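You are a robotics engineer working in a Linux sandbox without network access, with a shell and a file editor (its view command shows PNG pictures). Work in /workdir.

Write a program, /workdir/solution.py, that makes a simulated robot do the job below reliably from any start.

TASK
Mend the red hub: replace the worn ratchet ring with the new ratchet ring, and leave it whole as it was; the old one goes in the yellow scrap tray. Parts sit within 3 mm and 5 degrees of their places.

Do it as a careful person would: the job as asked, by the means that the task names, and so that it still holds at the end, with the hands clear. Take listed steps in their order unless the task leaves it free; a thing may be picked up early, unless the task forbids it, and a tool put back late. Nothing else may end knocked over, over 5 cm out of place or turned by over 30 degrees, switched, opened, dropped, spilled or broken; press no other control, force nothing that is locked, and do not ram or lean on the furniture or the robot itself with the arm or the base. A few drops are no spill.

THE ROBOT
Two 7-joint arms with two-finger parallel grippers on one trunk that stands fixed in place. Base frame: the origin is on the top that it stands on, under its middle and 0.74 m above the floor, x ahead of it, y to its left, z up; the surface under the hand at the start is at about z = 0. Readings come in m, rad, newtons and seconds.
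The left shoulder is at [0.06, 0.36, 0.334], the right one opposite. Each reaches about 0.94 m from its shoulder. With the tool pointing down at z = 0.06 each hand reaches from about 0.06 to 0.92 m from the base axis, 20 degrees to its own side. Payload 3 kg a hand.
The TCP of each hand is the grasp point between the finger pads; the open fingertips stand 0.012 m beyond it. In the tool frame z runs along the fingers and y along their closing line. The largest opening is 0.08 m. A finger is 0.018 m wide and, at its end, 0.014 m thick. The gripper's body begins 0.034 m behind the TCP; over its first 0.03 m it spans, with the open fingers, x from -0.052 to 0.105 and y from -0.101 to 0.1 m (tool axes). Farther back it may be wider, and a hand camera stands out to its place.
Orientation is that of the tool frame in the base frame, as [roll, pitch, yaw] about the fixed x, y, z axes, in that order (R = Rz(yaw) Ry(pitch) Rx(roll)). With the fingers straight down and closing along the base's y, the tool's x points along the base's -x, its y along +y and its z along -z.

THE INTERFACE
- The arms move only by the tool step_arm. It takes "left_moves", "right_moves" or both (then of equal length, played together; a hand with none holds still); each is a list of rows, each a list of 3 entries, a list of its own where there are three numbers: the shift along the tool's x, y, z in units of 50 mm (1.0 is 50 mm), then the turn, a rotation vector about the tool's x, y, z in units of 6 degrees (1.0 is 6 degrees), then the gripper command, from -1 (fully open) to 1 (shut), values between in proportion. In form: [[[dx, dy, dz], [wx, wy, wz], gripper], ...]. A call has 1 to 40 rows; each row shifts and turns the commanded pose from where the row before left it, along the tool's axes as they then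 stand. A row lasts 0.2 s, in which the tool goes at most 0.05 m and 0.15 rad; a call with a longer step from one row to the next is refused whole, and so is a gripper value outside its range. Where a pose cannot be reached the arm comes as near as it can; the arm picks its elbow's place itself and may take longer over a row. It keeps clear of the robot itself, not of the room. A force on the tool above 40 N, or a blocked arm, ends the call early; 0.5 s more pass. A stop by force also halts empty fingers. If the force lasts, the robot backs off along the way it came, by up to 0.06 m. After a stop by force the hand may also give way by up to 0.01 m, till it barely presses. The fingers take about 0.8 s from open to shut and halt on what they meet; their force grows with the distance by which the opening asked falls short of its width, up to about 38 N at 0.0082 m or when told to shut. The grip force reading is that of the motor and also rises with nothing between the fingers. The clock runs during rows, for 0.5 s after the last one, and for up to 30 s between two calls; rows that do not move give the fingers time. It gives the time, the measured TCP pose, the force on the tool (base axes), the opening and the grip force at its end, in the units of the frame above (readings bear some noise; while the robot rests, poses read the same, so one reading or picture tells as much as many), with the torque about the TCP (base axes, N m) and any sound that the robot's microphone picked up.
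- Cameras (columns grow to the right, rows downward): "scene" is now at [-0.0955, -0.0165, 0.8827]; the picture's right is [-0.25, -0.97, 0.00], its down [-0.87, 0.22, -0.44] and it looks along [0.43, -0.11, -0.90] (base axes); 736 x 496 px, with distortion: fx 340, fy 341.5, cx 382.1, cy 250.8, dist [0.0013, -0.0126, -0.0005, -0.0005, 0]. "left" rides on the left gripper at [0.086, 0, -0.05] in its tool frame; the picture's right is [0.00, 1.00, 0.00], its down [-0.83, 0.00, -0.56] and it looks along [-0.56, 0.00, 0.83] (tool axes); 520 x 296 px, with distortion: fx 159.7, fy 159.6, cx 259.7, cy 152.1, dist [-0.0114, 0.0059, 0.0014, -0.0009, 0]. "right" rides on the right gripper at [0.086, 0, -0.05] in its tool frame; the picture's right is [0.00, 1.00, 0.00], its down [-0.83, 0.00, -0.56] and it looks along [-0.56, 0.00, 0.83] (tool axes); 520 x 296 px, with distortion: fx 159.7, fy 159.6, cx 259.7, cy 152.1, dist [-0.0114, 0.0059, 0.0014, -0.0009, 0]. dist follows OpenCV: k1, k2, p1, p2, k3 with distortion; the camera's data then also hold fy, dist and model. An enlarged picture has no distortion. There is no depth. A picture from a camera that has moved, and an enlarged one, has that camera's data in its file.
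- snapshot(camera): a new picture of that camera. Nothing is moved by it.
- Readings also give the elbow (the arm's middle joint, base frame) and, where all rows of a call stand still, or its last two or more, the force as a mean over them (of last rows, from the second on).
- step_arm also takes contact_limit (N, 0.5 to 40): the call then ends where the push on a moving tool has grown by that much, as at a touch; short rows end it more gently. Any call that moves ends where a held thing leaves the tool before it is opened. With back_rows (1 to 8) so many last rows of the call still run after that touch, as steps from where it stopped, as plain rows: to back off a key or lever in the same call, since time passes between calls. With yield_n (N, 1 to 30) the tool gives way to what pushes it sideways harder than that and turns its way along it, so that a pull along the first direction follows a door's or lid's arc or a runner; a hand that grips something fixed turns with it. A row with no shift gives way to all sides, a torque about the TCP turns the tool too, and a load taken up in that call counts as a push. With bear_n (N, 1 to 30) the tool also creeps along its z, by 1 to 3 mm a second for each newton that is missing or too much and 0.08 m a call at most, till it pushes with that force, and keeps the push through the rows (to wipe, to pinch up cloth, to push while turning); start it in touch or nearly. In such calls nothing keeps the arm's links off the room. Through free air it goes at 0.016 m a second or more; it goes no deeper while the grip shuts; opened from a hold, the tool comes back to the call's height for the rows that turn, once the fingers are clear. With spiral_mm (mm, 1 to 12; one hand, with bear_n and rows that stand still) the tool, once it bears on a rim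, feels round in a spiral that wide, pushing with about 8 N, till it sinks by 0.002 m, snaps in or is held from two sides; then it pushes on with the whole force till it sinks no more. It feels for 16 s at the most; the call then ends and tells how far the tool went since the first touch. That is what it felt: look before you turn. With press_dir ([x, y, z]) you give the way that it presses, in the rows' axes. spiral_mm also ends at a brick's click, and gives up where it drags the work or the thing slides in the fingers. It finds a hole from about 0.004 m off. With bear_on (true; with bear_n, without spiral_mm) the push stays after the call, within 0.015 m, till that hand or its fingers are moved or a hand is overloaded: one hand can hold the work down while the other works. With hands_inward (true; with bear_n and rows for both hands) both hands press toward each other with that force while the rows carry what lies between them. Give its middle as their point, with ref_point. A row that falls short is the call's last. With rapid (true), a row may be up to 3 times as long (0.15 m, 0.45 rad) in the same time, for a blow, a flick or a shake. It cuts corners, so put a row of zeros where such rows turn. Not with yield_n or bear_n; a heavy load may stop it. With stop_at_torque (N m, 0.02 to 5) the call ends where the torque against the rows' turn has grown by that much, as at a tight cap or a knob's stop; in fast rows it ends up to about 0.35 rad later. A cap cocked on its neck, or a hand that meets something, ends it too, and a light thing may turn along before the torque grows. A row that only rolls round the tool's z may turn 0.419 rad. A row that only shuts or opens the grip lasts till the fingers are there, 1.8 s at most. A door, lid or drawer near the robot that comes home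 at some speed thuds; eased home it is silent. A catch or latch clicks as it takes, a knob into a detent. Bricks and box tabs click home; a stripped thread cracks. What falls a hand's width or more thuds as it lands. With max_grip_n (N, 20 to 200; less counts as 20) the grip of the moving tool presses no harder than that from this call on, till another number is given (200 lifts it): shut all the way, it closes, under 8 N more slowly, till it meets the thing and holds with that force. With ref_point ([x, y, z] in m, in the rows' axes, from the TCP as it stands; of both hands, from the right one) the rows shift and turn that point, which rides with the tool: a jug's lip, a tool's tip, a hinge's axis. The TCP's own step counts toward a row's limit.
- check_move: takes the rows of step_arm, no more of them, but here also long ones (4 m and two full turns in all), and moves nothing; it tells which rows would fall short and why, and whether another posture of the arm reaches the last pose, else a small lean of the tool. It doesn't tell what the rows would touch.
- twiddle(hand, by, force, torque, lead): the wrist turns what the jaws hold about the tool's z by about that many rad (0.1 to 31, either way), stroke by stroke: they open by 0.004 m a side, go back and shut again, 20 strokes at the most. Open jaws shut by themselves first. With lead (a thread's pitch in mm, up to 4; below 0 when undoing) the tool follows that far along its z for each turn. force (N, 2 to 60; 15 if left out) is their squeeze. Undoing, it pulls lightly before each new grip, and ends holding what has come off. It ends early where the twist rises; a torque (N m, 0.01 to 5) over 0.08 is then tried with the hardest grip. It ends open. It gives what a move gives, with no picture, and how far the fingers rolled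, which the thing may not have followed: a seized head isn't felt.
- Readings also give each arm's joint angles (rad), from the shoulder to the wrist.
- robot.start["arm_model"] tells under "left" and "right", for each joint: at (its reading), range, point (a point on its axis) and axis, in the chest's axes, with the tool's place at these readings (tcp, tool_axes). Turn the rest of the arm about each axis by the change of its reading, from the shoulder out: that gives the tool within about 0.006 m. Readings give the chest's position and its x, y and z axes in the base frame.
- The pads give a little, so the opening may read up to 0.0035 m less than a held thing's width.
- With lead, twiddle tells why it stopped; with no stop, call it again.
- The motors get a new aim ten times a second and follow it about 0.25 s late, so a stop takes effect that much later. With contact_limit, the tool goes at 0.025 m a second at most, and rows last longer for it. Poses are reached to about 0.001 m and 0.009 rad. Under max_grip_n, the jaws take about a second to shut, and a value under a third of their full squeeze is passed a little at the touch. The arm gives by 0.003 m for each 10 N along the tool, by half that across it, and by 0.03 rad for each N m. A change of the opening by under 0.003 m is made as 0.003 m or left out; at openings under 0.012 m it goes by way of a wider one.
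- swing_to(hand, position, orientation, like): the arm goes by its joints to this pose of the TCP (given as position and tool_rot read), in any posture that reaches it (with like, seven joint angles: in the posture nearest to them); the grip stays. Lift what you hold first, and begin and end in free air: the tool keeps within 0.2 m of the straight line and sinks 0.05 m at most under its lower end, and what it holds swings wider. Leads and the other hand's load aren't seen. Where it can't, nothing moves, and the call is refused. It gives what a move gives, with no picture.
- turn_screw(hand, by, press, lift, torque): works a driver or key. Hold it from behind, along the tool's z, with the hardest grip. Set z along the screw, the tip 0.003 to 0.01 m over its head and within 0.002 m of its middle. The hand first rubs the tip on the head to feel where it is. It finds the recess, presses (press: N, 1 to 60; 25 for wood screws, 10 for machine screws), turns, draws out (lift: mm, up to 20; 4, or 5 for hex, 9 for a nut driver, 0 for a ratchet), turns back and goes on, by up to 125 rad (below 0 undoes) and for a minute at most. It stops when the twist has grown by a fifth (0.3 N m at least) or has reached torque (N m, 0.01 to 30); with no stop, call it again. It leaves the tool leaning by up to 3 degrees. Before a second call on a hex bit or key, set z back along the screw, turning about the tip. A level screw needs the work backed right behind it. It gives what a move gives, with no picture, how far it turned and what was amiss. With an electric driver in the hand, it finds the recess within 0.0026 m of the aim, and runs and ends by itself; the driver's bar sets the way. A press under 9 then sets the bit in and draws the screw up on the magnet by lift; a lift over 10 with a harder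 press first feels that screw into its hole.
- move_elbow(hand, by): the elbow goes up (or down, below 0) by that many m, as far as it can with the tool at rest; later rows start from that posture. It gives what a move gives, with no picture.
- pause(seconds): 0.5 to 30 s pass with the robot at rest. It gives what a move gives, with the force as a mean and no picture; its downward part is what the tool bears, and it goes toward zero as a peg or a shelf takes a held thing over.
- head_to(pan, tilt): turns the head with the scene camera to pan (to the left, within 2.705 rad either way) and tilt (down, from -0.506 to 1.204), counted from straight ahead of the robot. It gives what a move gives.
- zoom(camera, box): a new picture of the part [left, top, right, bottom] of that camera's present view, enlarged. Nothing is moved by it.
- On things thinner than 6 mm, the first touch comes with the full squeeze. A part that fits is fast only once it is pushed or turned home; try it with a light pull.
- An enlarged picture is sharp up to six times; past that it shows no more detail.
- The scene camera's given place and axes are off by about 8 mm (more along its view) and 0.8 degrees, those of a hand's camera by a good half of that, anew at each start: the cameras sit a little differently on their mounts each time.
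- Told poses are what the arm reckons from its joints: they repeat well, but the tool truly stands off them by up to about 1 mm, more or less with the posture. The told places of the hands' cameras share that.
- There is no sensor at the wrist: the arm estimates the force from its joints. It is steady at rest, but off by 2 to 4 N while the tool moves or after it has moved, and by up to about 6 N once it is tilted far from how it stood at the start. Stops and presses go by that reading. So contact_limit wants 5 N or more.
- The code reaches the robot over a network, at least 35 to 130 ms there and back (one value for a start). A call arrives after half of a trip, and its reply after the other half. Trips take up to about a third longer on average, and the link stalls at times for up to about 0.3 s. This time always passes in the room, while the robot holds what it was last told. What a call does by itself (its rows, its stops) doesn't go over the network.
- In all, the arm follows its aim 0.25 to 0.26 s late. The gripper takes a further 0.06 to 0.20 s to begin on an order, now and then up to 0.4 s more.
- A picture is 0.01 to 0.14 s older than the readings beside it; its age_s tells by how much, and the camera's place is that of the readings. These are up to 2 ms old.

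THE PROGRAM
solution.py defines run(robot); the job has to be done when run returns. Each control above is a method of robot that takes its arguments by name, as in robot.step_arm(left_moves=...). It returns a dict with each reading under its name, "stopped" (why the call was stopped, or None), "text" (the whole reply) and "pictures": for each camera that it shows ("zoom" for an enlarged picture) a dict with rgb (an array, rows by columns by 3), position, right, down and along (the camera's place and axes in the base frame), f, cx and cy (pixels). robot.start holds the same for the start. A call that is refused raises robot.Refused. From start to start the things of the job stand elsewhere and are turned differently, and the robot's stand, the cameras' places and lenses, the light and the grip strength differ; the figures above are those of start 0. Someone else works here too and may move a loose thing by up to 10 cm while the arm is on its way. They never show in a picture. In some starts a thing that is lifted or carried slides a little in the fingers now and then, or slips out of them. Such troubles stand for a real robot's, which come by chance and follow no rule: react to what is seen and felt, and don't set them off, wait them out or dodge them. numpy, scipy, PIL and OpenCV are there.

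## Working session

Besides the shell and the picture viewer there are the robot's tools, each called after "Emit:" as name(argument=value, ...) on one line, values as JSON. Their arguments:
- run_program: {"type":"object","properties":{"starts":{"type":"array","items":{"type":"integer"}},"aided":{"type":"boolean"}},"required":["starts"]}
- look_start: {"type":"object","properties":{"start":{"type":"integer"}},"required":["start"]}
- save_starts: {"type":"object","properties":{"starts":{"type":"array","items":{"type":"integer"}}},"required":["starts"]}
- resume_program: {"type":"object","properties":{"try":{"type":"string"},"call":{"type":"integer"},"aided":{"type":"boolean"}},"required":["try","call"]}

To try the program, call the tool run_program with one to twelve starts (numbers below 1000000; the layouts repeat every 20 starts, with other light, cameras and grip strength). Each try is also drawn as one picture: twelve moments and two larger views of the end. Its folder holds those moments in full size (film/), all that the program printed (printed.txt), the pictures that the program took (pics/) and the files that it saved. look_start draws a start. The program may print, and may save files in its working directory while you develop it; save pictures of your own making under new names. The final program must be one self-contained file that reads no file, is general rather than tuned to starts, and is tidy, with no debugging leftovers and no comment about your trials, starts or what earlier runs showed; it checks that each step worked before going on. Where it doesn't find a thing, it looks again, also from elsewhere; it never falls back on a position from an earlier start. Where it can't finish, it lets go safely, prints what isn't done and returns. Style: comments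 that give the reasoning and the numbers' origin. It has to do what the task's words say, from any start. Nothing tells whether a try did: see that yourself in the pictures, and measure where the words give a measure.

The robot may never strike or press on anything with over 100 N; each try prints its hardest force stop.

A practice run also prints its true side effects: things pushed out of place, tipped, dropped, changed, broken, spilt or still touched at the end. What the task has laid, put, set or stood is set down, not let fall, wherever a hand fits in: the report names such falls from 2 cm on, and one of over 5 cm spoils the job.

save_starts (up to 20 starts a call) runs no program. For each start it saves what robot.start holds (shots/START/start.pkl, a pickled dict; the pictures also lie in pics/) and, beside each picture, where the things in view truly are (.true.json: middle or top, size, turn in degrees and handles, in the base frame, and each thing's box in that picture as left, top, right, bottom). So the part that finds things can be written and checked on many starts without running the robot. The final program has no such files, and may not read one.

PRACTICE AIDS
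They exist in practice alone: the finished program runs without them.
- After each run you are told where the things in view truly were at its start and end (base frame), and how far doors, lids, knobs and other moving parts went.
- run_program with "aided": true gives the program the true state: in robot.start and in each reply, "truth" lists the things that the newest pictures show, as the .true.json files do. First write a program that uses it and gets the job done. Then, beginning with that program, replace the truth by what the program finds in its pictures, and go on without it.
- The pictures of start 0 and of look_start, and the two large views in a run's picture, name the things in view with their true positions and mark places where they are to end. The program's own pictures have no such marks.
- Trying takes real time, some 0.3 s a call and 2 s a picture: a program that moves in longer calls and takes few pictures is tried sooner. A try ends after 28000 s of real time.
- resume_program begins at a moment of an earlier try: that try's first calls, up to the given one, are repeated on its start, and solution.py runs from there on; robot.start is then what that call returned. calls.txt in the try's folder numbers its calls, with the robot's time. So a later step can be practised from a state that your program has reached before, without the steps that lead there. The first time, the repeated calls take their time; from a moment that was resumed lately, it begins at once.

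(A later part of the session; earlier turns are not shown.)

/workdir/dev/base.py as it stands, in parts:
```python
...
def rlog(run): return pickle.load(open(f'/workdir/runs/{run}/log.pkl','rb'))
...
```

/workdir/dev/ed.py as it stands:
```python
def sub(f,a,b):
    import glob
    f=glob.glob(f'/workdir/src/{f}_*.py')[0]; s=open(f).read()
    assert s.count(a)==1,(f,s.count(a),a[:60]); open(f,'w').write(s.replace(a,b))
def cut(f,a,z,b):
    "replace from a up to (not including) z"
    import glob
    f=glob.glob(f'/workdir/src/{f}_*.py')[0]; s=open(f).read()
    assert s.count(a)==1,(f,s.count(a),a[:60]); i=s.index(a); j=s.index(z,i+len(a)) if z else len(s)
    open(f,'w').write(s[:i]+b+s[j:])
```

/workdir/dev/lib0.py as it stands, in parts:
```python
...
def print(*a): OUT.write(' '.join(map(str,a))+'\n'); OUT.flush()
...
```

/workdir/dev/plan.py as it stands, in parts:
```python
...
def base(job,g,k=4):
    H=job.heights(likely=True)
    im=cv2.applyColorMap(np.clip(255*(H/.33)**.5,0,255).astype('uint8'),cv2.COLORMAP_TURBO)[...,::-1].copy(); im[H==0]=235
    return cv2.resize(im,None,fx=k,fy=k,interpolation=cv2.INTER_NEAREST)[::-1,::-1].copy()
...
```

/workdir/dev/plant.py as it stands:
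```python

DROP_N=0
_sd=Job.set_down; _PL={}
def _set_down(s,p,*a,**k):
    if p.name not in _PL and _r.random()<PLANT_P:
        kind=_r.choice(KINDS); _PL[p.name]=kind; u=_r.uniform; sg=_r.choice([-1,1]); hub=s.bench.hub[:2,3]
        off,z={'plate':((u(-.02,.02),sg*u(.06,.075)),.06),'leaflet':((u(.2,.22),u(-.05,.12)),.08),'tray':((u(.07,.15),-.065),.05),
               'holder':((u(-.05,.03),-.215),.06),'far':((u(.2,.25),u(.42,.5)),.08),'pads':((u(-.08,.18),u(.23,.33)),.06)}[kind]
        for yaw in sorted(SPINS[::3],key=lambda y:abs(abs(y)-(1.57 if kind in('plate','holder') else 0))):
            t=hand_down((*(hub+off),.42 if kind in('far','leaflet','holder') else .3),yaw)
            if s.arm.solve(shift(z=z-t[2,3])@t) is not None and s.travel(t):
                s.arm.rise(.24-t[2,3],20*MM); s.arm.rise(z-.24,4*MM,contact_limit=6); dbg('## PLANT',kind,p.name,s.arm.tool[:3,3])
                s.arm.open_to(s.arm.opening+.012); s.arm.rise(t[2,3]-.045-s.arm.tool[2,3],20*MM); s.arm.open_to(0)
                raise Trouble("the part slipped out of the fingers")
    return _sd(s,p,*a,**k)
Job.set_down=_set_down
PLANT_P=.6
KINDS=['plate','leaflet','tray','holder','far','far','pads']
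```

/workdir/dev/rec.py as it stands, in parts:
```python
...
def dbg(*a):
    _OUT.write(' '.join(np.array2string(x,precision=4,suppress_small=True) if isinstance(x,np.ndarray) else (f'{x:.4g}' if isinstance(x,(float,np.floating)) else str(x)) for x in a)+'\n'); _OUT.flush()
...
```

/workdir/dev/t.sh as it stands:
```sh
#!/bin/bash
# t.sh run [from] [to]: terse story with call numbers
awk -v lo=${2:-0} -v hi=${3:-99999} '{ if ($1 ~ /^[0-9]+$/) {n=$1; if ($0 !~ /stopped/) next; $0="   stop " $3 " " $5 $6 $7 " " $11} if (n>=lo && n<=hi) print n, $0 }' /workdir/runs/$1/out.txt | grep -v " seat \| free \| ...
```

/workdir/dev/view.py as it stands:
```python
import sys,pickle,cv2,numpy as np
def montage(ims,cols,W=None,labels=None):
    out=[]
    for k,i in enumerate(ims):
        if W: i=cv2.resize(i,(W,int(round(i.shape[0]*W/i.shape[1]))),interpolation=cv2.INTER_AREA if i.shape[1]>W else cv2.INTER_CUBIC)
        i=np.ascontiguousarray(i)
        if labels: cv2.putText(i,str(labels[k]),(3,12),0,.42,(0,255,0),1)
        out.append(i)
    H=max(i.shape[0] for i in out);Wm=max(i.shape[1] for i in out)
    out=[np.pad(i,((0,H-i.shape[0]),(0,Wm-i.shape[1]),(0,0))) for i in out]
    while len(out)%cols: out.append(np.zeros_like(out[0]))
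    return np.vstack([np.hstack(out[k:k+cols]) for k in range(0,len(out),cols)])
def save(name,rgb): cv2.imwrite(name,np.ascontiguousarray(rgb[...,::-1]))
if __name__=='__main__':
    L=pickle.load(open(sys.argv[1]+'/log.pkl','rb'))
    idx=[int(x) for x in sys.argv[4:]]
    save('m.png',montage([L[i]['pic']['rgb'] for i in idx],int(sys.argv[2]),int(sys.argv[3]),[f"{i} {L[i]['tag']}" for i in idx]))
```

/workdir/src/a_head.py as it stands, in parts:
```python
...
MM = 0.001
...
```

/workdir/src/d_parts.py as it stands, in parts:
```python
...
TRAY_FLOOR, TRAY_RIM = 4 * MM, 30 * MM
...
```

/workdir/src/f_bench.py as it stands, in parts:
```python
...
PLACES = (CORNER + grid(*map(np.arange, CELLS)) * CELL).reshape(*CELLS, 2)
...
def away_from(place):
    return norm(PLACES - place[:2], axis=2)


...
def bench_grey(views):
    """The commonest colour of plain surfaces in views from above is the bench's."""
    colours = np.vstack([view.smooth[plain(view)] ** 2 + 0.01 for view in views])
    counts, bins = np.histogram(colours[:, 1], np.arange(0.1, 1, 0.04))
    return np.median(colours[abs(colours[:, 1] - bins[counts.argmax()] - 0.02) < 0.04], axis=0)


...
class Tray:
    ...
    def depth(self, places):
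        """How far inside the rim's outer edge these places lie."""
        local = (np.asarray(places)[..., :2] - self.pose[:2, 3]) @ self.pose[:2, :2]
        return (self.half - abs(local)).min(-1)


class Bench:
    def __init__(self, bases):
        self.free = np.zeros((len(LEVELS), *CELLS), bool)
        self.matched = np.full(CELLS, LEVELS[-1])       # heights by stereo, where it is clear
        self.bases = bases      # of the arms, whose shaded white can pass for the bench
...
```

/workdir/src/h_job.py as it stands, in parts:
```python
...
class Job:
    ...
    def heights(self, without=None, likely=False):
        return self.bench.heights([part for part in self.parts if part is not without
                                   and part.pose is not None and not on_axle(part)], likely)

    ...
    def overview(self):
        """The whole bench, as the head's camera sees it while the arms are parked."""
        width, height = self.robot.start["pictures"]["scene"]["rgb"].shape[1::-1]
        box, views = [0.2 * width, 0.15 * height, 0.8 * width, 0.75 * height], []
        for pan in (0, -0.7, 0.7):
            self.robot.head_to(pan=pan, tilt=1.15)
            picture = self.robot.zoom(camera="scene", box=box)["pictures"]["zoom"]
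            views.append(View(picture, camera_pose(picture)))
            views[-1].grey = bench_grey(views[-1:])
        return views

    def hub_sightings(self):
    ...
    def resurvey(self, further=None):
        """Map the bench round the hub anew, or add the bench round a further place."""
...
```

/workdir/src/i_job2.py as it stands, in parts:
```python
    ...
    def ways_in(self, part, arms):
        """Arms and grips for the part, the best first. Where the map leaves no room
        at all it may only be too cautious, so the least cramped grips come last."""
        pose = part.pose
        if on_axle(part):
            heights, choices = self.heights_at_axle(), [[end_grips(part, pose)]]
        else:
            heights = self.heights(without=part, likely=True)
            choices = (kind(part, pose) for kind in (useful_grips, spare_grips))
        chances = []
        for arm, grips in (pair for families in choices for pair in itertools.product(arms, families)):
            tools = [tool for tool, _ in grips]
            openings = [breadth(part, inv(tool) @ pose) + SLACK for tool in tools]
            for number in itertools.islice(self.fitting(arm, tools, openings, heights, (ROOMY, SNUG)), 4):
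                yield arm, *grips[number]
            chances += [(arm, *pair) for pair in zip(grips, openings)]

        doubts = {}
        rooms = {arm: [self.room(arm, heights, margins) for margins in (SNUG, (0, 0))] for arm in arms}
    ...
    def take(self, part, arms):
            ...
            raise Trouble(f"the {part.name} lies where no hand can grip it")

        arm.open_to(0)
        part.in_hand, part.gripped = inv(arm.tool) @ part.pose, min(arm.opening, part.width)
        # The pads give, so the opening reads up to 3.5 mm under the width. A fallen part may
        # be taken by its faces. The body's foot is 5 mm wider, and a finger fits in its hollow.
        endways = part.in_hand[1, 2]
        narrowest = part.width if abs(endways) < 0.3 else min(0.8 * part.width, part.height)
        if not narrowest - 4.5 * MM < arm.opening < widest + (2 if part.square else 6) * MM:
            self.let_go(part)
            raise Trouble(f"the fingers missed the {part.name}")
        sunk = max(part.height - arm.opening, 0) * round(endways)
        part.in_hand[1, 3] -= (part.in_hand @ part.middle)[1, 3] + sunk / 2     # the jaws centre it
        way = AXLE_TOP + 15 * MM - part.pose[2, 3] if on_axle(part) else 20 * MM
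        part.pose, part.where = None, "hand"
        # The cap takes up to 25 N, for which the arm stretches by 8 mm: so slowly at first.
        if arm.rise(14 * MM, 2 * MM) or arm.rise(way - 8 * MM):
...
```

```bash
cd /workdir && cat > /tmp/e.py <<'EOF'
exec(open('dev/ed.py').read())
sub('f','''        return (self.half - abs(local)).min(-1)
''','''        return (self.half - abs(local)).min(-1)

    def fence(self, place):
        """Heights that keep the fingers on this place's side of the rim, for
        a finger on its far side would pinch the tray along with the part."""
        return TRAY_RIM * ((self.depth(PLACES) * self.depth(place) < 0) & (away_from(place) < 0.06))
''')
sub('i','''            heights = self.heights(without=part, likely=True)
            choices =''','''            heights = self.heights(without=part, likely=True)
            if self.bench.tray:
                np.maximum(heights, self.bench.tray.fence((pose @ part.middle)[:3, 3]), out=heights)
            choices =''')
sub('i','widest + (2 if part.square else 6) * MM','widest + (1 if part.square else 6) * MM')
sub('h','''        """The whole bench, as the head's camera sees it while the arms are parked."""''','''        """The whole bench, its middle first, as the head's camera sees it with the arms parked."""''')
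sub('h','for pan in (0, -0.7, 0.7):','for pan in (-0.7, 0.7, 0):')
sub('h','''            views[-1].grey = bench_grey(views[-1:])
        return views
''','''            views[-1].grey = bench_grey(views[-1:])
        return views[::-1]
''')
EOF
python3 /tmp/e.py; ls runs | tail -12; cat dev/rec.py; cat dev/build.py
```

```text
026_start119
026_start120
026_start121
026_start122
026_start123
027_start109
028_start124
028_start126
028_start130
028_start133
028_start135
028_start136


# ---- dev only
import pickle as _pk, builtins as _b, traceback as _tb, time as _tm
_OUT=open('out.txt','w')
def dbg(*a):
    _OUT.write(' '.join(np.array2string(x,precision=4,suppress_small=True) if isinstance(x,np.ndarray) else (f'{x:.4g}' if isinstance(x,(float,np.floating)) else str(x)) for x in a)+'\n'); _OUT.flush()
def print(*a): dbg('##',*a); _b.print(*a)
class Rec:
    def __init__(s,r): s._r=r; s.start=r.start; s.Refused=r.Refused; s.log=[('start',{},r.start)]
    def __getattr__(s,n):
        def f(**k):
            try: out=getattr(s._r,n)(**k)
            except s._r.Refused as e:
                s.log.append((n,k,str(e))); dbg(' ',len(s.log)-1,n,'REFUSED',str(e)[:200]); raise
            s.log.append((n,k,out))
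            if n in('step_arm','swing_to'):
                side=k.get('hand') or ('left' if 'left_moves' in k else 'right')
                ex=[l for l in out['text'].split('\n') if l.startswith('heard') or 'out of reach' in l]
                dbg(' ',len(s.log)-1,n[:5],side[0],out['time'],out[side+'_position'],out[side+'_force'],out[side+'_opening'],np.round(out[side+'_joint angles'],2).tolist()[:3],(out['stopped'] or '')[:70],*[e[:90] for e in ex])
            elif n=='check_move' and 'short: row' in out['text']: dbg(' ',len(s.log)-1,out['text'][:200])
            elif n=='zoom': dbg(' ',len(s.log)-1,'zoom')
            return out
        return f
_run=run
def run(robot):
    r=Rec(robot); t=_tm.process_time()
    try: _run(r)
    except Exception: dbg(_tb.format_exc()); raise
    finally: dbg('## cpu',_tm.process_time()-t,'calls',len(r.log)); _pk.dump(r.log,open('log.pkl','wb'))
# build.py [final | extra dev files...]; lines ending in '#D' are dev-only
import sys,glob
src=''.join(open(f).read() for f in sorted(glob.glob('/workdir/src/*.py')))
if sys.argv[1:]==['final']:
    src=''.join(l for l in src.splitlines(True) if not l.rstrip().endswith('#D'))
else:
    src+=''.join('\n'+open(f).read() for f in sys.argv[1:])+open('/workdir/dev/rec.py').read()
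compile(src,'solution.py','exec'); open('/workdir/solution.py','w').write(src)
print(len(src.splitlines()),'lines')
```

```bash
cd /workdir && cat > dev/afar.py <<'EOF'
KINDS=['tray','far']; PLANT_P=.5
_sb=Job.search_bench
def _search_bench(s,p):
    if _PL.get(p.name)=='far' and p.searches==1:
        s.resurvey(); dbg('## SKIPPED near search'); return False
    return _sb(s,p)
Job.search_bench=_search_bench
EOF
python3 dev/build.py dev/drop.py dev/plant.py dev/afar.py
```

```text
2060 lines
```

Emit:
run_program(starts=[137,138,139,144], aided=true)

```text
start 137: the program ran to its end; ended at 2320 s after 1523 calls; force stops 0; side effects: tt ext1 tipped; tt ext1 was pushed out of place; picture: runs/029_start137/film.png
truly, at the start (base frame, m): new ratchet ring middle [0.205, -0.152, 0.005], turned 124.0 degrees; black freehub body middle [0.31, -0.265, 0.14], turned -90.0 degrees; axle end cap middle [0.31, -0.265, 0.168], turned -90.0 degrees; scrap top [0.42, -0.41, 0.004], turned -90.0 degrees; seventeen-tooth sprocket middle [0.331, -0.535, 0.046], turned 180.0 degrees; twenty-one-tooth sprocket middle [0.332, -0.575, 0.054], turned 180.0 degrees; sprocket cluster middle [0.33, -0.656, 0.072], turned 90.0 degrees; fifteen-tooth sprocket middle [0.33, -0.614, 0.042], turned -90.0 degrees; yellow scrap tray middle [0.42, -0.41, 0.015], turned -90.0 degrees; hub service leaflet middle [0.618, -0.316, 0.133], turned -91.0 degrees; nineteen-tooth sprocket middle [0.332, -0.695, 0.05], turned 180.0 degrees; bike computer middle [0.49, -0.01, 0.009], turned -90.0 degrees; sprocket holder middle [0.33, -0.615, 0.019], turned -90.0 degrees
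truly, at the end (base frame, m): black freehub body middle [0.31, -0.265, 0.14], turned -161.0 degrees; axle end cap middle [0.31, -0.265, 0.168], turned -64.0 degrees; worn ratchet ring middle [0.419, -0.429, 0.009], turned -72.0 degrees; scrap top [0.421, -0.419, 0.004], turned -89.0 degrees
the part slipped out of the fingers
looking for the end cap
the part slipped out of the fingers
looking for the freehub body
the part slipped out of the fingers
looking for the spring
the part slipped out of the fingers
looking for the worn ring
the worn ring is no longer where it was
looking for the worn ring
the freehub body is no longer where it was
looking for the freehub body
looking for the freehub body
the end cap is no longer where it was
looking for the end cap
looking for the end cap
looking for the end cap
The hub is mended, and the worn ring lies in the scrap tray.

start 138: the program ran to its end; ended at 963 s after 686 calls; force stops 0; side effects: none; picture: runs/029_start138/film.png
truly, at the start (base frame, m): new ratchet ring middle [0.142, 0.15, 0.005], turned 126.0 degrees; black freehub body middle [0.31, 0.035, 0.14], turned -90.0 degrees; axle end cap middle [0.31, 0.035, 0.168], turned -90.0 degrees; scrap top [0.42, -0.11, 0.004], turned -90.0 degrees; bike computer middle [0.49, 0.29, 0.009], turned -90.0 degrees; hub service leaflet middle [0.604, -0.002, 0.133], turned -94.0 degrees; short silver riser middle [0.38, 0.29, 0.005], turned -90.0 degrees; grey arm pad middle [0.39, 0.377, 0.011], turned -90.0 degrees
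truly, at the end (base frame, m): new ratchet ring middle [0.31, 0.035, 0.124], turned 126.0 degrees; ratchet spring middle [0.311, 0.035, 0.132], turned -90.0 degrees; black freehub body middle [0.237, -0.12, 0.019], turned -85.0 degrees; axle end cap middle [0.27, -0.084, 0.008], turned -58.0 degrees; worn ratchet ring middle [0.415, -0.11, 0.009], turned -91.0 degrees; scrap top [0.419, -0.114, 0.004], turned -91.0 degrees
the part slipped out of the fingers
looking for the freehub body
something has moved where the freehub body was to go
something has moved where the freehub body was to go
something has moved where the freehub body was to go
something has moved where the freehub body was to go
something has moved where the freehub body was to go
the job has stopped: the freehub body did not get to the hub
Not done: the freehub body has to go on the hub.
Not done: the end cap has to go on the hub.
Not done: the end cap has to be pressed home.
no good place to put it down: something has moved where the freehub body was to go

start 139: the program ran to its end; ended at 492 s after 361 calls; force stops 0; side effects: none; picture: runs/029_start139/film.png
truly, at the start (base frame, m): new ratchet ring middle [0.264, 0.143, 0.005], turned -145.0 degrees; black freehub body middle [0.26, -0.015, 0.14], turned -90.0 degrees; axle end cap middle [0.26, -0.015, 0.168], turned -90.0 degrees; scrap top [0.37, -0.16, 0.004], turned -90.0 degrees; hub service leaflet middle [0.574, -0.018, 0.133], turned -89.0 degrees; bike computer middle [0.44, 0.24, 0.009], turned -90.0 degrees; cassette leaflet middle [0.584, -0.555, 0.133], turned -90.0 degrees; short silver riser middle [0.33, 0.24, 0.005], turned -90.0 degrees; grey arm pad middle [0.34, 0.327, 0.011],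 turned -90.0 degrees
truly, at the end (base frame, m): black freehub body middle [0.26, -0.015, 0.14], turned -90.0 degrees; axle end cap middle [0.26, -0.015, 0.168], turned -91.0 degrees; worn ratchet ring middle [0.369, -0.156, 0.009], turned -90.0 degrees; scrap top [0.37, -0.16, 0.004], turned -90.0 degrees
The hub is mended, and the worn ring lies in the scrap tray.

start 144: the program ran to its end; ended at 933 s after 637 calls; force stops 0; side effects: none; picture: runs/029_start144/film.png
truly, at the start (base frame, m): new ratchet ring middle [0.403, -0.209, 0.005], turned -114.0 degrees; black freehub body middle [0.26, -0.215, 0.14], turned -90.0 degrees; axle end cap middle [0.26, -0.215, 0.168], turned -90.0 degrees; scrap top [0.37, -0.36, 0.004], turned -90.0 degrees; sprocket cluster middle [0.28, -0.606, 0.072], turned 90.0 degrees; twenty-one-tooth sprocket middle [0.282, -0.525, 0.054], turned 180.0 degrees; seventeen-tooth sprocket middle [0.281, -0.485, 0.046], turned 180.0 degrees; hub service leaflet middle [0.56, -0.235, 0.133], turned -84.0 degrees; bike computer middle [0.44, 0.04, 0.009], turned -90.0 degrees; fifteen-tooth sprocket middle [0.28, -0.564, 0.042], turned -90.0 degrees; nineteen-tooth sprocket middle [0.282, -0.645, 0.05], turned 180.0 degrees; short silver riser middle [0.33, 0.04, 0.005], turned -90.0 degrees; sprocket holder middle [0.28, -0.565, 0.019], turned -90.0 degrees; yellow scrap tray middle [0.37, -0.36, 0.015], turned -90.0 degrees; grey arm pad middle [0.34, 0.127, 0.011], turned -90.0 degrees
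truly, at the end (base frame, m): new ratchet ring middle [0.26, -0.215, 0.124], turned -144.0 degrees; black freehub body middle [0.26, -0.215, 0.14], turned -90.0 degrees; axle end cap middle [0.26, -0.215, 0.168], turned -18.0 degrees; worn ratchet ring middle [0.369, -0.36, 0.009], turned -90.0 degrees; scrap top [0.37, -0.36, 0.004], turned -90.0 degrees
the part slipped out of the fingers
looking for the end cap
the part slipped out of the fingers
looking for the worn ring
the worn ring was not found
looking for the worn ring
the spring is no longer where it was
looking for the spring
The hub is mended, and the worn ring lies in the scrap tray.
```

```bash
cd /workdir && python3 dev/build.py final; X=zzz dev/t.sh 029_start138 | grep -n "" | sed -n '/PLANT/,$p' | head -60; grep -n " free " runs/029_start138/out.txt
```

```text
1943 lines
13:181 ## PLANT tray body [0.447 -0.028 0.055]
14:218 likely body (0.448,-0.020)0.56 (0.448,0.012)0.11 (0.420,-0.008)0.09 (0.568,-0.044)0.09 (0.280,-0.072)0.09
15:228 shows body 0.605 0.642 [0.447 -0.036 0.019] 94.01
16:228 ## RIGHT identify body [0.6 0.3 0.1] lean 94 true [0.447, -0.017, 0.019] 94
17:233 shows spring 0.795 0.832 [0.309 0.035 0.129 ] 0.055
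18:233 grip spring right [0.309 0.035 0.142] [0. 0.]
19:242 down spring right [0.212 0.12 0.013] [0. 0.]
20:249 shows spring 0.766 0.891 [0.212 0.119 0.044] 0.343
21:253 stop r [0.211,0.120,0.013] 0.024
22:257 shows spring 0.647 1 [0.210 0.12 0. ] 0.033
23:260 shows worn ring 0.560 0.859 [0.309 0.034 0.120] 0.283
24:260 grip worn ring right [0.309 0.034 0.134] [0. 0.]
25:269 down worn ring right [0.415 -0.108 0.020] [0. 0.]
26:280 shows worn ring 0.456 0.891 [0.416 -0.108 0.048] 0.332
27:283 stop r [0.414,-0.108,0.021] 0.028
28:287 shows worn ring 0.651 0.767 [0.416 -0.107 0.003] 0.046
29:294 grip new ring right [0.142 0.150 0.014] [0. 0.]
30:301 shows new ring 0.748 0.964 [0.142 0.150 -0.000] 0.029
31:301 teeth 0.001 0.774
32:311 shows new ring 0.527 0.936 [0.310 0.034 0.198] 0.44
33:315 thread new ring [0.053 -0.524 -1.149]
34:320 shows new ring 0.573 0.626 [0.310 0.035 0.119] 0.084
35:320 grip spring right [0.210 0.12 0.013] [0.033 0. ]
36:326 shows spring 0.681 1 [0.210 0.120 0. ] 0.084
37:336 shows spring 0.747 0.800 [0.311 0.034 0.198] 0.447
38:340 thread spring [0.387 0.578 0.983]
39:345 shows spring 0.779 0.715 [0.310 0.035 0.129] 0.129
40:345 grip body left [0.450 -0.013 0.021] [15. 15.]
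41:383 shows body 0.586 0.696 [0.447 -0.037 0.020] 94.28
42:386 stop l [0.452,-0.015,0.025] 0.064
43:387 grip body right [0.445 -0.012 0.022] [15. 15.]
44:418 shows body 0.599 0.881 [0.447 -0.037 0.020] 94.25
45:424 down body right [0.328 0.169 0.022] [15. 0.]
46:462 ## something has moved where the body was to go
47:462 down body right [0.361 0.161 0.022] [15. 0.]
48:501 ## something has moved where the body was to go
49:501 down body right [0.389 0.149 0.022] [15. 0.]
50:540 ## something has moved where the body was to go
51:540 down body right [0.261 0.161 0.022] [15. 0.]
52:583 ## something has moved where the body was to go
53:583 down body right [0.317 0.193 0.022] [15. 0.]
54:628 ## something has moved where the body was to go
55:628 ## the job has stopped: the body did not get to the hub
56:628 Traceback (most recent call last):
57:628 File "solution.py", line 1949, in reported
58:628 yield
59:628 File "solution.py", line 1958, in run
60:628 job.mend()
61:628 ~~~~~~~~^^
62:628 File "solution.py", line 1917, in mend
63:628 self.bring(part, "hub")
64:628 ~~~~~~~~~~^^^^^^^^^^^^^
65:628 File "solution.py", line 1901, in bring
66:628 raise Stuck(f"the {part.name} did not get to the {goal}")
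67:628 <run_path>.Stuck: the body did not get to the hub
68:628 
69:628 ## Not done: the body has to go on the hub.
70:628 ## Not done: the cap has to go on the hub.
71:628 ## Not done: the cap has to be pressed home.
72:628 down body right [0.301 0.165 0.022] [15. 0.]
155:   free 96 1
261:   free 96 1
298:   free 96 1
464:   free 36 0.8316
504:   free 32 0.875
544:   free 32 0.875
588:   free 34 0.8235
633:   free 32 0.875
695:   free 32 0.875
```

```bash
cd /workdir && dev/t.sh 029_start137 | head -120
```

```text
88 teeth 0.000 0.820
88 ## RIGHT identify new ring [-0.6 -0.1 -0.6] lean 0 true [0.205, -0.152, 0.005] 0
93 grip cap left [0.309 -0.264 0.175 ] [0. 0.]
109 ## PLANT far cap [0.559 0.210 0.079]
144 ## SKIPPED near search
170 afar cap (0.468,0.192)0.44 (0.556,0.240)0.13 (0.780,0.264)0.10 (0.628,0.256)0.09 (0.640,0.432)0.08
221 ## MISSED identify cap ([0.475, 0.202, 0.011], 90)
267 ## WRONG identify cap [73.9 47. 3.6] lean 86 true [0.475, 0.202, 0.011] 90
275 grip body left [0.309 -0.265 0.144 ] [0. 0.]
291 stop l [0.407,-0.330,0.055] 0.034
291 ## PLANT tray body [0.407 -0.330 0.055]
325 likely body (0.408,-0.308)0.50 (0.396,-0.280)0.16 (0.408,-0.340)0.14 (0.380,-0.320)0.08 (0.616,-0.100)0.07
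337 ## RIGHT identify body [-0.7 0.3 1.2] lean 94 true [0.407, -0.307, 0.019] 94
341 grip spring left [0.309 -0.264 0.142] [0. 0.]
357 ## PLANT far spring [0.527 0.156 0.08 ]
392 ## SKIPPED near search
419 afar spring (0.468,0.192)0.44 (0.516,0.148)0.37 (0.652,0.304)0.15 (0.644,0.436)0.12 (0.700,0.256)0.12
470 ## MISSED identify spring ([0.528, 0.157, 0.004], 0)
516 ## RIGHT identify spring [-1.1 -1.6 -0.5] lean 0 true [0.528, 0.157, 0.004] 0
524 grip worn ring left [0.308 -0.265 0.134] [0. 0.]
540 stop l [0.409,-0.330,0.056] 0.028
540 ## PLANT tray worn ring [0.409 -0.330 0.056]
574 likely worn ring (0.376,-0.332)0.39 (0.428,-0.280)0.22 (0.432,-0.332)0.12 (0.452,-0.308)0.12 (0.332,-0.264)0.08
586 ## RIGHT identify worn ring [-0.5 -0.4 0.4] lean 90 true [0.378, -0.334, 0.015] 90
586 grip worn ring right [0.377 -0.342 0.022] [21. -32.575]
626 stop r [0.378,-0.343,0.044] 0.042
627 grip worn ring right [0.377 -0.344 0.022] [27. -32.575]
634 stop r [0.378,-0.343,0.038] 0.042
635 grip worn ring right [0.377 -0.344 0.022] [24. -32.575]
644 stop r [0.378,-0.343,0.031] 0.042
645 grip worn ring right [0.377 -0.340 0.022] [21. 50.575]
653 ## MISSED check worn ring ([0.378, -0.334, 0.015], 90)
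653 ## the worn ring is no longer where it was
695 likely worn ring (0.376,-0.336)0.38 (0.424,-0.280)0.21 (0.392,-0.484)0.17 (0.448,-0.360)0.16 (0.448,-0.308)0.15
707 ## RIGHT identify worn ring [-1.1 -0.6 0.4] lean 90 true [0.378, -0.334, 0.015] 90
707 grip worn ring right [0.377 -0.344 0.022] [24. -32.504]
734 stop r [0.377,-0.343,0.029] 0.042
735 grip worn ring right [0.377 -0.342 0.022] [21. -32.504]
749 down worn ring right [0.349 -0.116 0.023] [-32.504 0. ]
769 stop r [0.349,-0.115,0.024] 0.028
773 grip worn ring left [0.344 -0.116 0.013] [0.126 0. ]
808 down worn ring left [0.291 -0.136 0.013] [0. 0.]
821 stop l [0.291,-0.137,0.013] 0.028
825 grip worn ring right [0.289 -0.139 0.015 ] [15. 15.]
853 down worn ring right [0.416 -0.428 0.018] [15. 0.]
872 stop r [0.416,-0.429,0.019] 0.028
898 grip new ring left [0.204 -0.152 0.014] [0. 0.]
905 teeth 0.000 0.795
920 thread new ring [-0.030 -0.114 -0.924 ]
925 grip spring left [0.523 0.153 0.015 ] [15. 15.]
960 thread spring [-0.113 -0.200 0.900]
965 grip body left [0.411 -0.303 0.023] [0. 0.]
975 ## MISSED check body ([0.429, -0.299, 0.019], 94)
975 ## the body is no longer where it was
1004 likely body (0.428,-0.304)0.51 (0.388,-0.352)0.20 (0.416,-0.276)0.18 (0.392,-0.476)0.17 (0.452,-0.476)0.15
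1016 ## RIGHT identify body [-0.9 -0.2 0.5] lean 94 true [0.429, -0.299, 0.019] 94
1016 grip body left [0.425 -0.294 0.022] [0. 0.]
1035 down body left [0.322 -0.131 0.022 ] [0. 0.]
1050 stop l [0.323,-0.131,0.021] 0.033
1054 grip body left [0.322 -0.132 0.021] [6. 63.905]
1064 ## WRONG check body [-3.2 -0.6 0.2] lean 94 true [0.325, -0.137, 0.019] 94
1071 down body left [0.404 -0.168 0.032] [63.905 0. ]
1086 stop l [0.404,-0.167,0.032] 0.033
1090 ## MISSED check body ([0.401, -0.15, 0.02], 0)
1118 likely body (0.396,-0.152)0.38 (0.392,-0.348)0.15 (0.444,-0.348)0.12 (0.424,-0.164)0.11 (0.396,-0.476)0.10
1132 ## RIGHT identify body [-0.1 0.3 0.2] lean 0 true [0.401, -0.15, 0.02] 0
1132 grip body left [0.400 -0.149 0.024] [0. 0.]
1153 thread body [0.158 -0.073 0.922]
1158 grip cap right [0.541 0.253 0.018] [28. -28.]
1173 grip cap right [0.541 0.253 0.018] [30. 30.]
1173 grip cap left [0.542 0.247 0.024] [55. 55.]
1193 ## MISSED check cap ([0.475, 0.202, 0.011], 90)
1193 ## the cap is no longer where it was
1224 likely cap (0.468,0.204)0.19 (0.576,0.244)0.19 (0.536,0.240)0.15 (0.564,0.216)0.13 (0.600,0.264)0.11
1239 ## RIGHT identify cap [-0.2 -0.3 0.6] lean 89 true [0.475, 0.202, 0.011] 90
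1239 grip cap left [0.470 0.199 0.015] [15. 15.]
1249 stop l [0.470,0.199,0.070] 0.037
1250 grip cap left [0.471 0.198 0.016] [30. 30.]
1260 stop l [0.473,0.199,0.066] 0.034
1261 grip cap left [0.473 0.201 0.015 ] [15. 15.]
1280 down cap left [0.324 -0.136 0.014] [15. 0.]
1301 ## MISSED check cap ([0.317, -0.126, 0.011], 90)
1329 likely cap (0.320,-0.132)0.71 (0.384,-0.344)0.32 (0.376,0.128)0.28 (0.452,-0.348)0.27 (0.416,-0.344)0.26
1345 ## RIGHT identify cap [-0.9 0.3 0.5] lean 91 true [0.317, -0.126, 0.011] 90
1345 grip cap left [0.316 -0.127 0.014] [0. 0.]
1359 down cap left [0.356 -0.145 0.014] [0. 0.]
1370 stop l [0.355,-0.145,0.014] 0.016
1374 ## MISSED check cap ([0.356, -0.154, 0.011], 90)
1401 likely cap (0.356,-0.156)0.68 (0.384,-0.344)0.34 (0.452,-0.348)0.28 (0.376,0.128)0.27 (0.416,-0.344)0.26
1413 ## RIGHT identify cap [-0. 0.2 0.5] lean 90 true [0.356, -0.154, 0.011] 90
1413 grip cap left [0.362 -0.153 0.018] [30. 50.841]
1429 down cap left [0.184 -0.078 0.017] [50.841 0. ]
1441 stop l [0.183,-0.078,0.017] 0.020
1445 grip cap left [0.183 -0.071 0.015 ] [0.011 0. ]
1473 thread cap [0.296 0.017 2.427]
1517 ## RIGHT identify worn ring [-0.2 0.4 0.3] lean 0 true [0.419, -0.429, 0.009] 0
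1517 ## The hub is mended, and the worn ring lies in the scrap tray.
1523 ## cpu 310.1 calls 1524
```

```bash
cd /workdir && dev/t.sh 029_start144 | head -60
```

```text
88 teeth 0.001 0.820
88 ## RIGHT identify new ring [-0.2 -0.7 0.5] lean 0 true [0.403, -0.209, 0.005] 0
90 grip cap left [0.260 -0.215 0.175] [0. 0.]
105 ## PLANT tray cap [0.378 -0.279 0.048]
139 likely cap (0.380,-0.276)0.69 (0.524,-0.272)0.12 (0.476,-0.320)0.12 (0.472,-0.196)0.11 (0.592,-0.388)0.11
151 ## RIGHT identify cap [-0.8 -0.4 0.7] lean 0 true [0.378, -0.28, 0.008] 0
156 grip body left [0.260 -0.215 0.144] [0. 0.]
166 down body left [0.360 -0.132 0.024] [0. 0.]
176 stop l [0.361,-0.132,0.025] 0.034
183 grip spring left [0.259 -0.215 0.142] [0. 0.]
192 down spring left [0.232 -0.088 0.013] [0. 0.]
206 stop l [0.232,-0.088,0.014] 0.024
214 grip worn ring left [0.259 -0.215 0.134] [0. 0.]
230 ## PLANT far worn ring [0.483 0.208 0.080]
265 ## SKIPPED near search
291 afar worn ring (0.500,0.184)0.27 (0.148,0.472)0.05 (0.216,0.128)0.03 (0.760,-0.724)0.03 (-0.096,0.748)0.02
340 ## MISSED identify worn ring ([0.484, 0.197, 0.005], 0)
340 ## the worn ring was not found
369 likely worn ring (0.484,0.196)0.56 (0.388,-0.140)0.09 (0.208,-0.172)0.04 (0.360,-0.104)0.03 (0.356,-0.160)0.03
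384 ## RIGHT identify worn ring [0.5 -0.6 0. ] lean 0 true [0.484, 0.197, 0.005] 0
384 grip worn ring left [0.484 0.196 0.015 ] [0. 0.]
402 down worn ring left [0.368 -0.36 0.017] [0. 0.]
419 stop l [0.368,-0.360,0.018] 0.028
429 grip new ring left [0.399 -0.211 0.015] [0. 0.]
441 teeth 0.000 0.769
457 stop l [0.256,-0.215,0.147] 0.028
458 stop l [0.256,-0.215,0.147] 0.028
460 stop l [0.257,-0.215,0.148] 0.028
462 thread new ring [-0.235 0.399 0.117]
467 grip spring left [0.232 -0.088 0.013] [0.090 0. ]
474 ## MISSED check spring ([0.305, -0.109, 0.004], 0)
474 ## the spring is no longer where it was
500 likely spring (0.304,-0.108)0.62 (0.388,-0.140)0.36 (0.356,-0.160)0.29 (0.332,-0.128)0.21 (0.360,-0.104)0.20
513 ## RIGHT identify spring [0.7 -0.6 -0.5] lean 0 true [0.305, -0.109, 0.004] 0
513 grip spring left [0.305 -0.109 0.013] [0. 0.]
534 thread spring [0.341 0.161 1.040]
539 grip body left [0.360 -0.132 0.024] [0.028 0. ]
559 thread body [-0.384 0.171 0.750]
564 grip cap left [0.376 -0.276 0.014] [0. 0.]
593 stop l [0.256,-0.215,0.181] 0.020
594 thread cap [0.190 -0.063 2.381]
603 stop l [0.260,-0.215,0.190] 0
621 ## WRONG identify worn ring [1.9 0.4 -2.9] lean 0 true [0.369, -0.36, 0.009] 0
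621 ## The hub is mended, and the worn ring lies in the scrap tray.
637 ## cpu 119.2 calls 638
```

```bash
cd /workdir && sed -n '458,465p;500,505p' runs/029_start138/out.txt | cut -c1-150; cat dev/z.py
```

```text
   down freehub body right [0.3283 0.1698 0.0229] [15.  0.]
  425 step_ r 671.8 [0.4456, -0.0133, 0.3278] [-1.1, -2.4, -1.5] 0.0336 [0.76, -0.04, 0.05] 
  426 swing r 673.7 [0.3998, 0.0815, 0.3299] [-0.9, -1.2, 0.1] 0.0336 [0.84, 0.1, 0.15] 
  427 swing r 675 [0.3285, 0.1692, 0.3285] [-0.5, -1.7, 1.8] 0.0336 [1.15, 0.24, 0.02] 
  429 step_ r 678.6 [0.3291, 0.1712, 0.0674] [-0.8, -1.3, -0.8] 0.0336 [1.15, 0.61, -0.0] 
  431 zoom
   free 36 0.8316
  432 step_ r 682.2 [0.3273, 0.1713, 0.4056] [-1.9, -0.2, -0.3] 0.0336 [1.1, 0.21, 0.08] 
  465 swing r 708.3 [0.3536, 0.0884, 0.4252] [-3.3, -2.1, 0.1] 0.0335 [0.93, 0.05, 0.09] 
  466 swing r 709.5 [0.3609, 0.1611, 0.4061] [-0.4, -1.4, 0.3] 0.0335 [1.1, 0.26, 0.0] 
  468 step_ r 713 [0.3632, 0.1608, 0.0696] [-0.9, -0.9, 1.0] 0.0335 [1.09, 0.64, -0.0] 
  470 zoom
   free 32 0.875
  471 step_ r 717.4 [0.3622, 0.1624, 0.4049] [-0.9, -2.3, 0.3] 0.0335 [1.05, 0.27, 0.07] 
import sys
exec(open('dev/base.py').read())
Z=zooms(sys.argv[1]); ids=[int(a) for a in sys.argv[2:]]
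ims=[]
for i in ids:
    im=(255*(Z[i]['rgb']/255.)**.8).astype('uint8').copy(); cv2.putText(im,str(i),(4,16),0,.55,(255,0,255),2); ims.append(im)
cols=3 if len(ims)>4 else 2
h,w=max(i.shape[0] for i in ims),max(i.shape[1] for i in ims)
M=np.zeros((h*((len(ims)+cols-1)//cols),w*min(cols,len(ims)),3),'uint8')
for n,im in enumerate(ims): M[n//cols*h:n//cols*h+im.shape[0],n%cols*w:n%cols*w+im.shape[1]]=im
cv2.imwrite('m.png',M[...,::-1])
```

```bash
cd /workdir && cat dev/base.py; ls -la runs/029_start13*/ | head -40; python3 dev/z.py 029_start138 431 470 509 552
```

```text
import pickle,sys,glob
sys.path.insert(0,'/workdir/dev')
import cv2, numpy as np
from numpy.linalg import inv,norm
from scipy.spatial.transform import Rotation
from view import montage,save
np.set_printoptions(precision=2,suppress=True,linewidth=170)
MM=1e-3
for f in ('b_geometry','c_edges'): exec(open(f'/workdir/src/{f}.py').read())
def campose(p): 
    R=np.array([p['right'],p['down'],p['along']]).T
    return frame(Rotation.from_matrix(R).as_matrix(),p['position'])
def load(run):
    L=pickle.load(open(f'/workdir/runs/{run}/log.pkl','rb'))
    for e in L:
        e['tool']=frame(e['R'],e['p']); e['view']=View(e['pic'],campose(e['pic']),e['tool'])
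    return L
def draw(view,terms,k=2,gamma=.6,crop=None,col=(0,255,0)):
    im=cv2.resize((255*(view.rgb/255.)**gamma).astype('uint8'),None,fx=k,fy=k,interpolation=cv2.INTER_CUBIC)
    allp=[]
    for pose,P in terms:
        px=(view.pixels(carry(pose,P))+.5)*k-.5; allp.append(px)
        for u,v in px:
            if 0<=u<im.shape[1]-1 and 0<=v<im.shape[0]-1: im[int(v):int(v)+2,int(u):int(u)+2]=col
    if crop:
        allp=np.vstack(allp);c=(allp.min(0)+allp.max(0))/2;w,h=crop
        l=int(np.clip(c[0]-w/2,0,max(0,im.shape[1]-w)));t=int(np.clip(c[1]-h/2,0,max(0,im.shape[0]-h)))
        im=im[t:t+h,l:l+w]
    return im
RUNS=['007_start%d'%s for s in (1,2,3,5,8,10,11,17)]
def unit(v): return np.array(v,float)/norm(v)
def nominal(L):
    e=L[0]; m=inv(e['tool'])@e['view'].camera; return m
def line(a,b,n):
    a,b=np.array(a,float),np.array(b,float); return np.linspace(a,b,n)*MM,np.tile(unit(b-a),(n,1))
def circle(r,z,n=60,c=(0,0),a0=0,a1=2*np.pi):
    a=np.linspace(a0,a1,n,endpoint=False); return np.c_[c[0]+r*np.cos(a),c[1]+r*np.sin(a),z+0*a]*MM,np.c_[-np.sin(a),np.cos(a),0*a]
def cat(ls): return np.vstack([l[0] for l in ls]),np.vstack([l[1] for l in ls])
def padedges(op,g):
    h=op*500; za,zb,yc,yc2,xa=g; out=[]
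    for s in(-1,1):
        out+=[line((xa,s*(h+2),za),(xa,s*(h+9),za),12),line((-8.75,s*(h+1.5),zb),(-8.75,s*(h+6),zb),8),line((8.75,s*(h+yc2),-4),(8.75,s*(h+yc),9),16)]
    return cat(out)
NAMES=dict(cap='axle end cap',body='black freehub body',spring='ratchet spring',worn='worn ratchet ring',new='new ratchet ring')
def loadcal():
    C=pickle.load(open('/workdir/dev/cal.pkl','rb'));D={}
    for r in RUNS:
        D[r]=load(r)
        for e in D[r]: e['view'].camera=e['tool']@C[r][0]; e['hub']=C[r][1]; e['run']=r; e['mount']=C[r][0]
    return [e for r in RUNS for e in D[r]]
def src(*names):
    for f in names: exec(open(glob.glob(f'/workdir/src/{f}_*.py')[0]).read(),globals())
def rlog(run): return pickle.load(open(f'/workdir/runs/{run}/log.pkl','rb'))
def zooms(run): return {i:o['pictures']['zoom'] for i,(n,k,o) in enumerate(rlog(run)) if n=='zoom'}
class Replay:
    class Refused(Exception): pass
    class End(BaseException): pass
    def __init__(s,run,stop=None): s.log=rlog(run); s.start=s.log[0][2]; s.i=0; s.stop=stop or len(s.log)-1
    def __getattr__(s,n):
        def f(**k):
            if s.i>=s.stop: raise s.End('end')
            s.i+=1; m,_,out=s.log[s.i]
            if m!=n: raise s.End(f'diverged at {s.i}: {m} vs {n}')
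            if isinstance(out,str): raise s.Refused(out)
            return out
        return f
def collect(run,stop=None,code=None,patch=None):
    "replay a run with its own code; every call of shows is recorded"
    g={'dbg':lambda *a:None,'print':lambda *a:None}
    s=open(code or f'/workdir/runs/{run}/solution.py').read().split('# ---- dev only')[0]; exec(s,g)
    rec=[]; old=g['shows']; r=Replay(run,stop); job=g['Job'](r)
    def shows(part,pose,agreement,views,*a,**k):
        ok=old(part,pose,agreement,views,*a,**k)
        rec.append(dict(run=run,i=r.i,name=part.name,pose=pose,ag=agreement,ok=ok,by=sys._getframe(1).f_code.co_name,hub=job.bench.hub.copy(),pred=part.in_hand,
            views=[(dict(rgb=v.rgb,f=v.focal,cx=v.middle[0],cy=v.middle[1]),v.camera,v.tool,v.grey) for v in views]))
        return ok
    g['shows']=shows
    L=open(f'/workdir/runs/{run}/out.txt').read().split('\n'); drops={int(L[i-1].split()[0]) for i,l in enumerate(L) if l.startswith('## DROP')}
    sw=g['Arm'].swing
    def swing(a,j):
        ok=sw(a,j)
        if r.i in drops:
            a.step([[[0,0,0],[0,0,0],a.grip]]*2); a.open_to(0); raise g['Trouble']('slipped')
        return ok
    g['Arm'].swing=swing
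    if patch: patch(g,job,r)
    try: job.mend()
    except (Replay.End,g['Stuck']) as e: print('replay ends at',r.i,e)
    for e in rec: e['axle']=job.bench.hub
    return rec,job,g
def mk(t):
    v=View(t[0],t[1],t[2]); v.grey=t[3]; return v
runs/029_start137/:
total 181008
drwxr-xr-x   4 agent agent      4096 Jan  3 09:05 .
drwxr-xr-x 110 agent agent      4096 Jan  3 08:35 ..
-rw-r--r--   1 agent agent     31769 Jan  1  1970 calls.txt
drwxr-xr-x   2 agent agent      4096 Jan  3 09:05 film
-rw-r--r--   1 agent agent   1479606 Jan  1  1970 film.png
-rw-r--r--   1 agent agent 183558625 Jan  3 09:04 log.pkl
-rw-r--r--   1 agent agent    111078 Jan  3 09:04 out.txt
drwxr-xr-x   2 agent agent     28672 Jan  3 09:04 pics
-rw-r--r--   1 agent agent       584 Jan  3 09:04 printed.txt
-rw-r--r--   1 agent agent    104662 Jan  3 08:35 solution.py

runs/029_start138/:
total 111400
drwxr-xr-x   4 agent agent      4096 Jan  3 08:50 .
drwxr-xr-x 110 agent agent      4096 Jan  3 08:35 ..
-rw-r--r--   1 agent agent     13367 Jan  1  1970 calls.txt
drwxr-xr-x   2 agent agent      4096 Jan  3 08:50 film
-rw-r--r--   1 agent agent   1425844 Jan  1  1970 film.png
-rw-r--r--   1 agent agent 112430021 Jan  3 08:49 log.pkl
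-rw-r--r--   1 agent agent     45847 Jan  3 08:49 out.txt
drwxr-xr-x   2 agent agent     20480 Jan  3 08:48 pics
-rw-r--r--   1 agent agent       613 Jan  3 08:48 printed.txt
-rw-r--r--   1 agent agent    104662 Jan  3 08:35 solution.py

runs/029_start139/:
total 36428
drwxr-xr-x   4 agent agent     4096 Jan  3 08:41 .
drwxr-xr-x 110 agent agent     4096 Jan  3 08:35 ..
-rw-r--r--   1 agent agent     7165 Jan  1  1970 calls.txt
drwxr-xr-x   2 agent agent     4096 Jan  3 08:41 film
-rw-r--r--   1 agent agent  1441115 Jan  1  1970 film.png
-rw-r--r--   1 agent agent 35685933 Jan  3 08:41 log.pkl
-rw-r--r--   1 agent agent    29097 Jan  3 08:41 out.txt
drwxr-xr-x   2 agent agent     4096 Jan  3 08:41 pics
-rw-r--r--   1 agent agent       61 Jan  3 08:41 printed.txt
-rw-r--r--   1 agent agent   104662 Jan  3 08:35 solution.py
```

View /workdir/m.png

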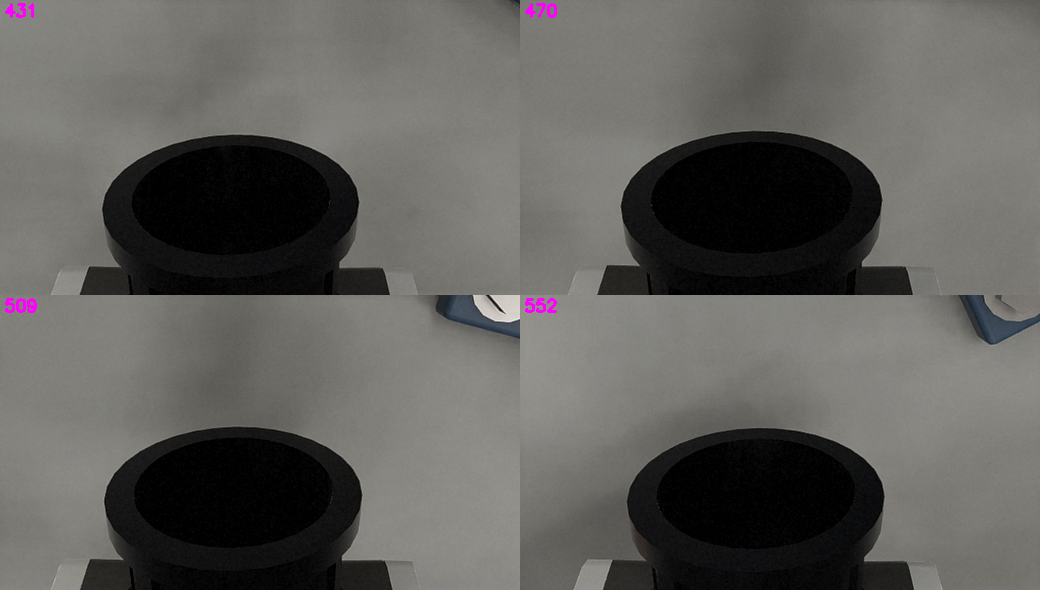

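```bash
cd /workdir && grep -H "^   free " runs/*/out.txt | awk '{n++; if ($4<0.99 && $4>=0) print} END{print n}'; cat > /tmp/f.py <<'EOF'
exec(open('dev/base.py').read())
import re
g={'dbg':lambda *a:None}
exec(open('runs/029_start138/solution.py').read().split('# ---- dev only')[0],g)
L=rlog('029_start138')
for i in range(417,432):
    n,k,o=L[i]
    if n=='step_arm': print(i,o['right_position'],o['right_tool_rot'],o['right_opening'])
    for t in (o.get('truth') or []):
        if 'freehub' in t['name'] and n=='zoom': print('    ',i,t['centre'],t['tilt'])
EOF
python3 /tmp/f.py
```

```text
runs/011_start6/out.txt:   free 96 0.8956
runs/014_start10/out.txt:   free 96 0.9896
runs/023_start27/out.txt:   free 96 0.9792
runs/023_start29/out.txt:   free 96 0.9479
runs/023_start31/out.txt:   free 96 0.9894
runs/028_start124/out.txt:   free 81 0.06173
runs/029_start138/out.txt:   free 36 0.8316
runs/029_start138/out.txt:   free 32 0.875
runs/029_start138/out.txt:   free 32 0.875
runs/029_start138/out.txt:   free 34 0.8235
runs/029_start138/out.txt:   free 32 0.875
runs/029_start138/out.txt:   free 32 0.875
316
417 [0.4458, -0.0122, 0.0674] [3.135, -0.258, -1.048] 0.0623
     418 [0.447, -0.017, 0.019] 94
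419 [0.4449, -0.0119, 0.0349] [-3.14, -0.264, -1.049] 0.0623
420 [0.4455, -0.0129, 0.0273] [-3.14, -0.261, -1.04] 0.0623
421 [0.4454, -0.0131, 0.0229] [3.138, -0.271, -1.047] 0.0623
422 [0.4455, -0.0131, 0.0228] [3.138, -0.271, -1.047] 0.0336
423 [0.4454, -0.0126, 0.0368] [3.138, -0.271, -1.047] 0.0336
424 [0.4454, -0.0127, 0.0487] [3.138, -0.271, -1.047] 0.0336
425 [0.4456, -0.0133, 0.3278] [3.138, -0.271, -1.047] 0.0336
429 [0.3291, 0.1712, 0.0674] [3.141, -0.257, -1.044] 0.0336
     431 [0.333, 0.164, 0.063] 94
```

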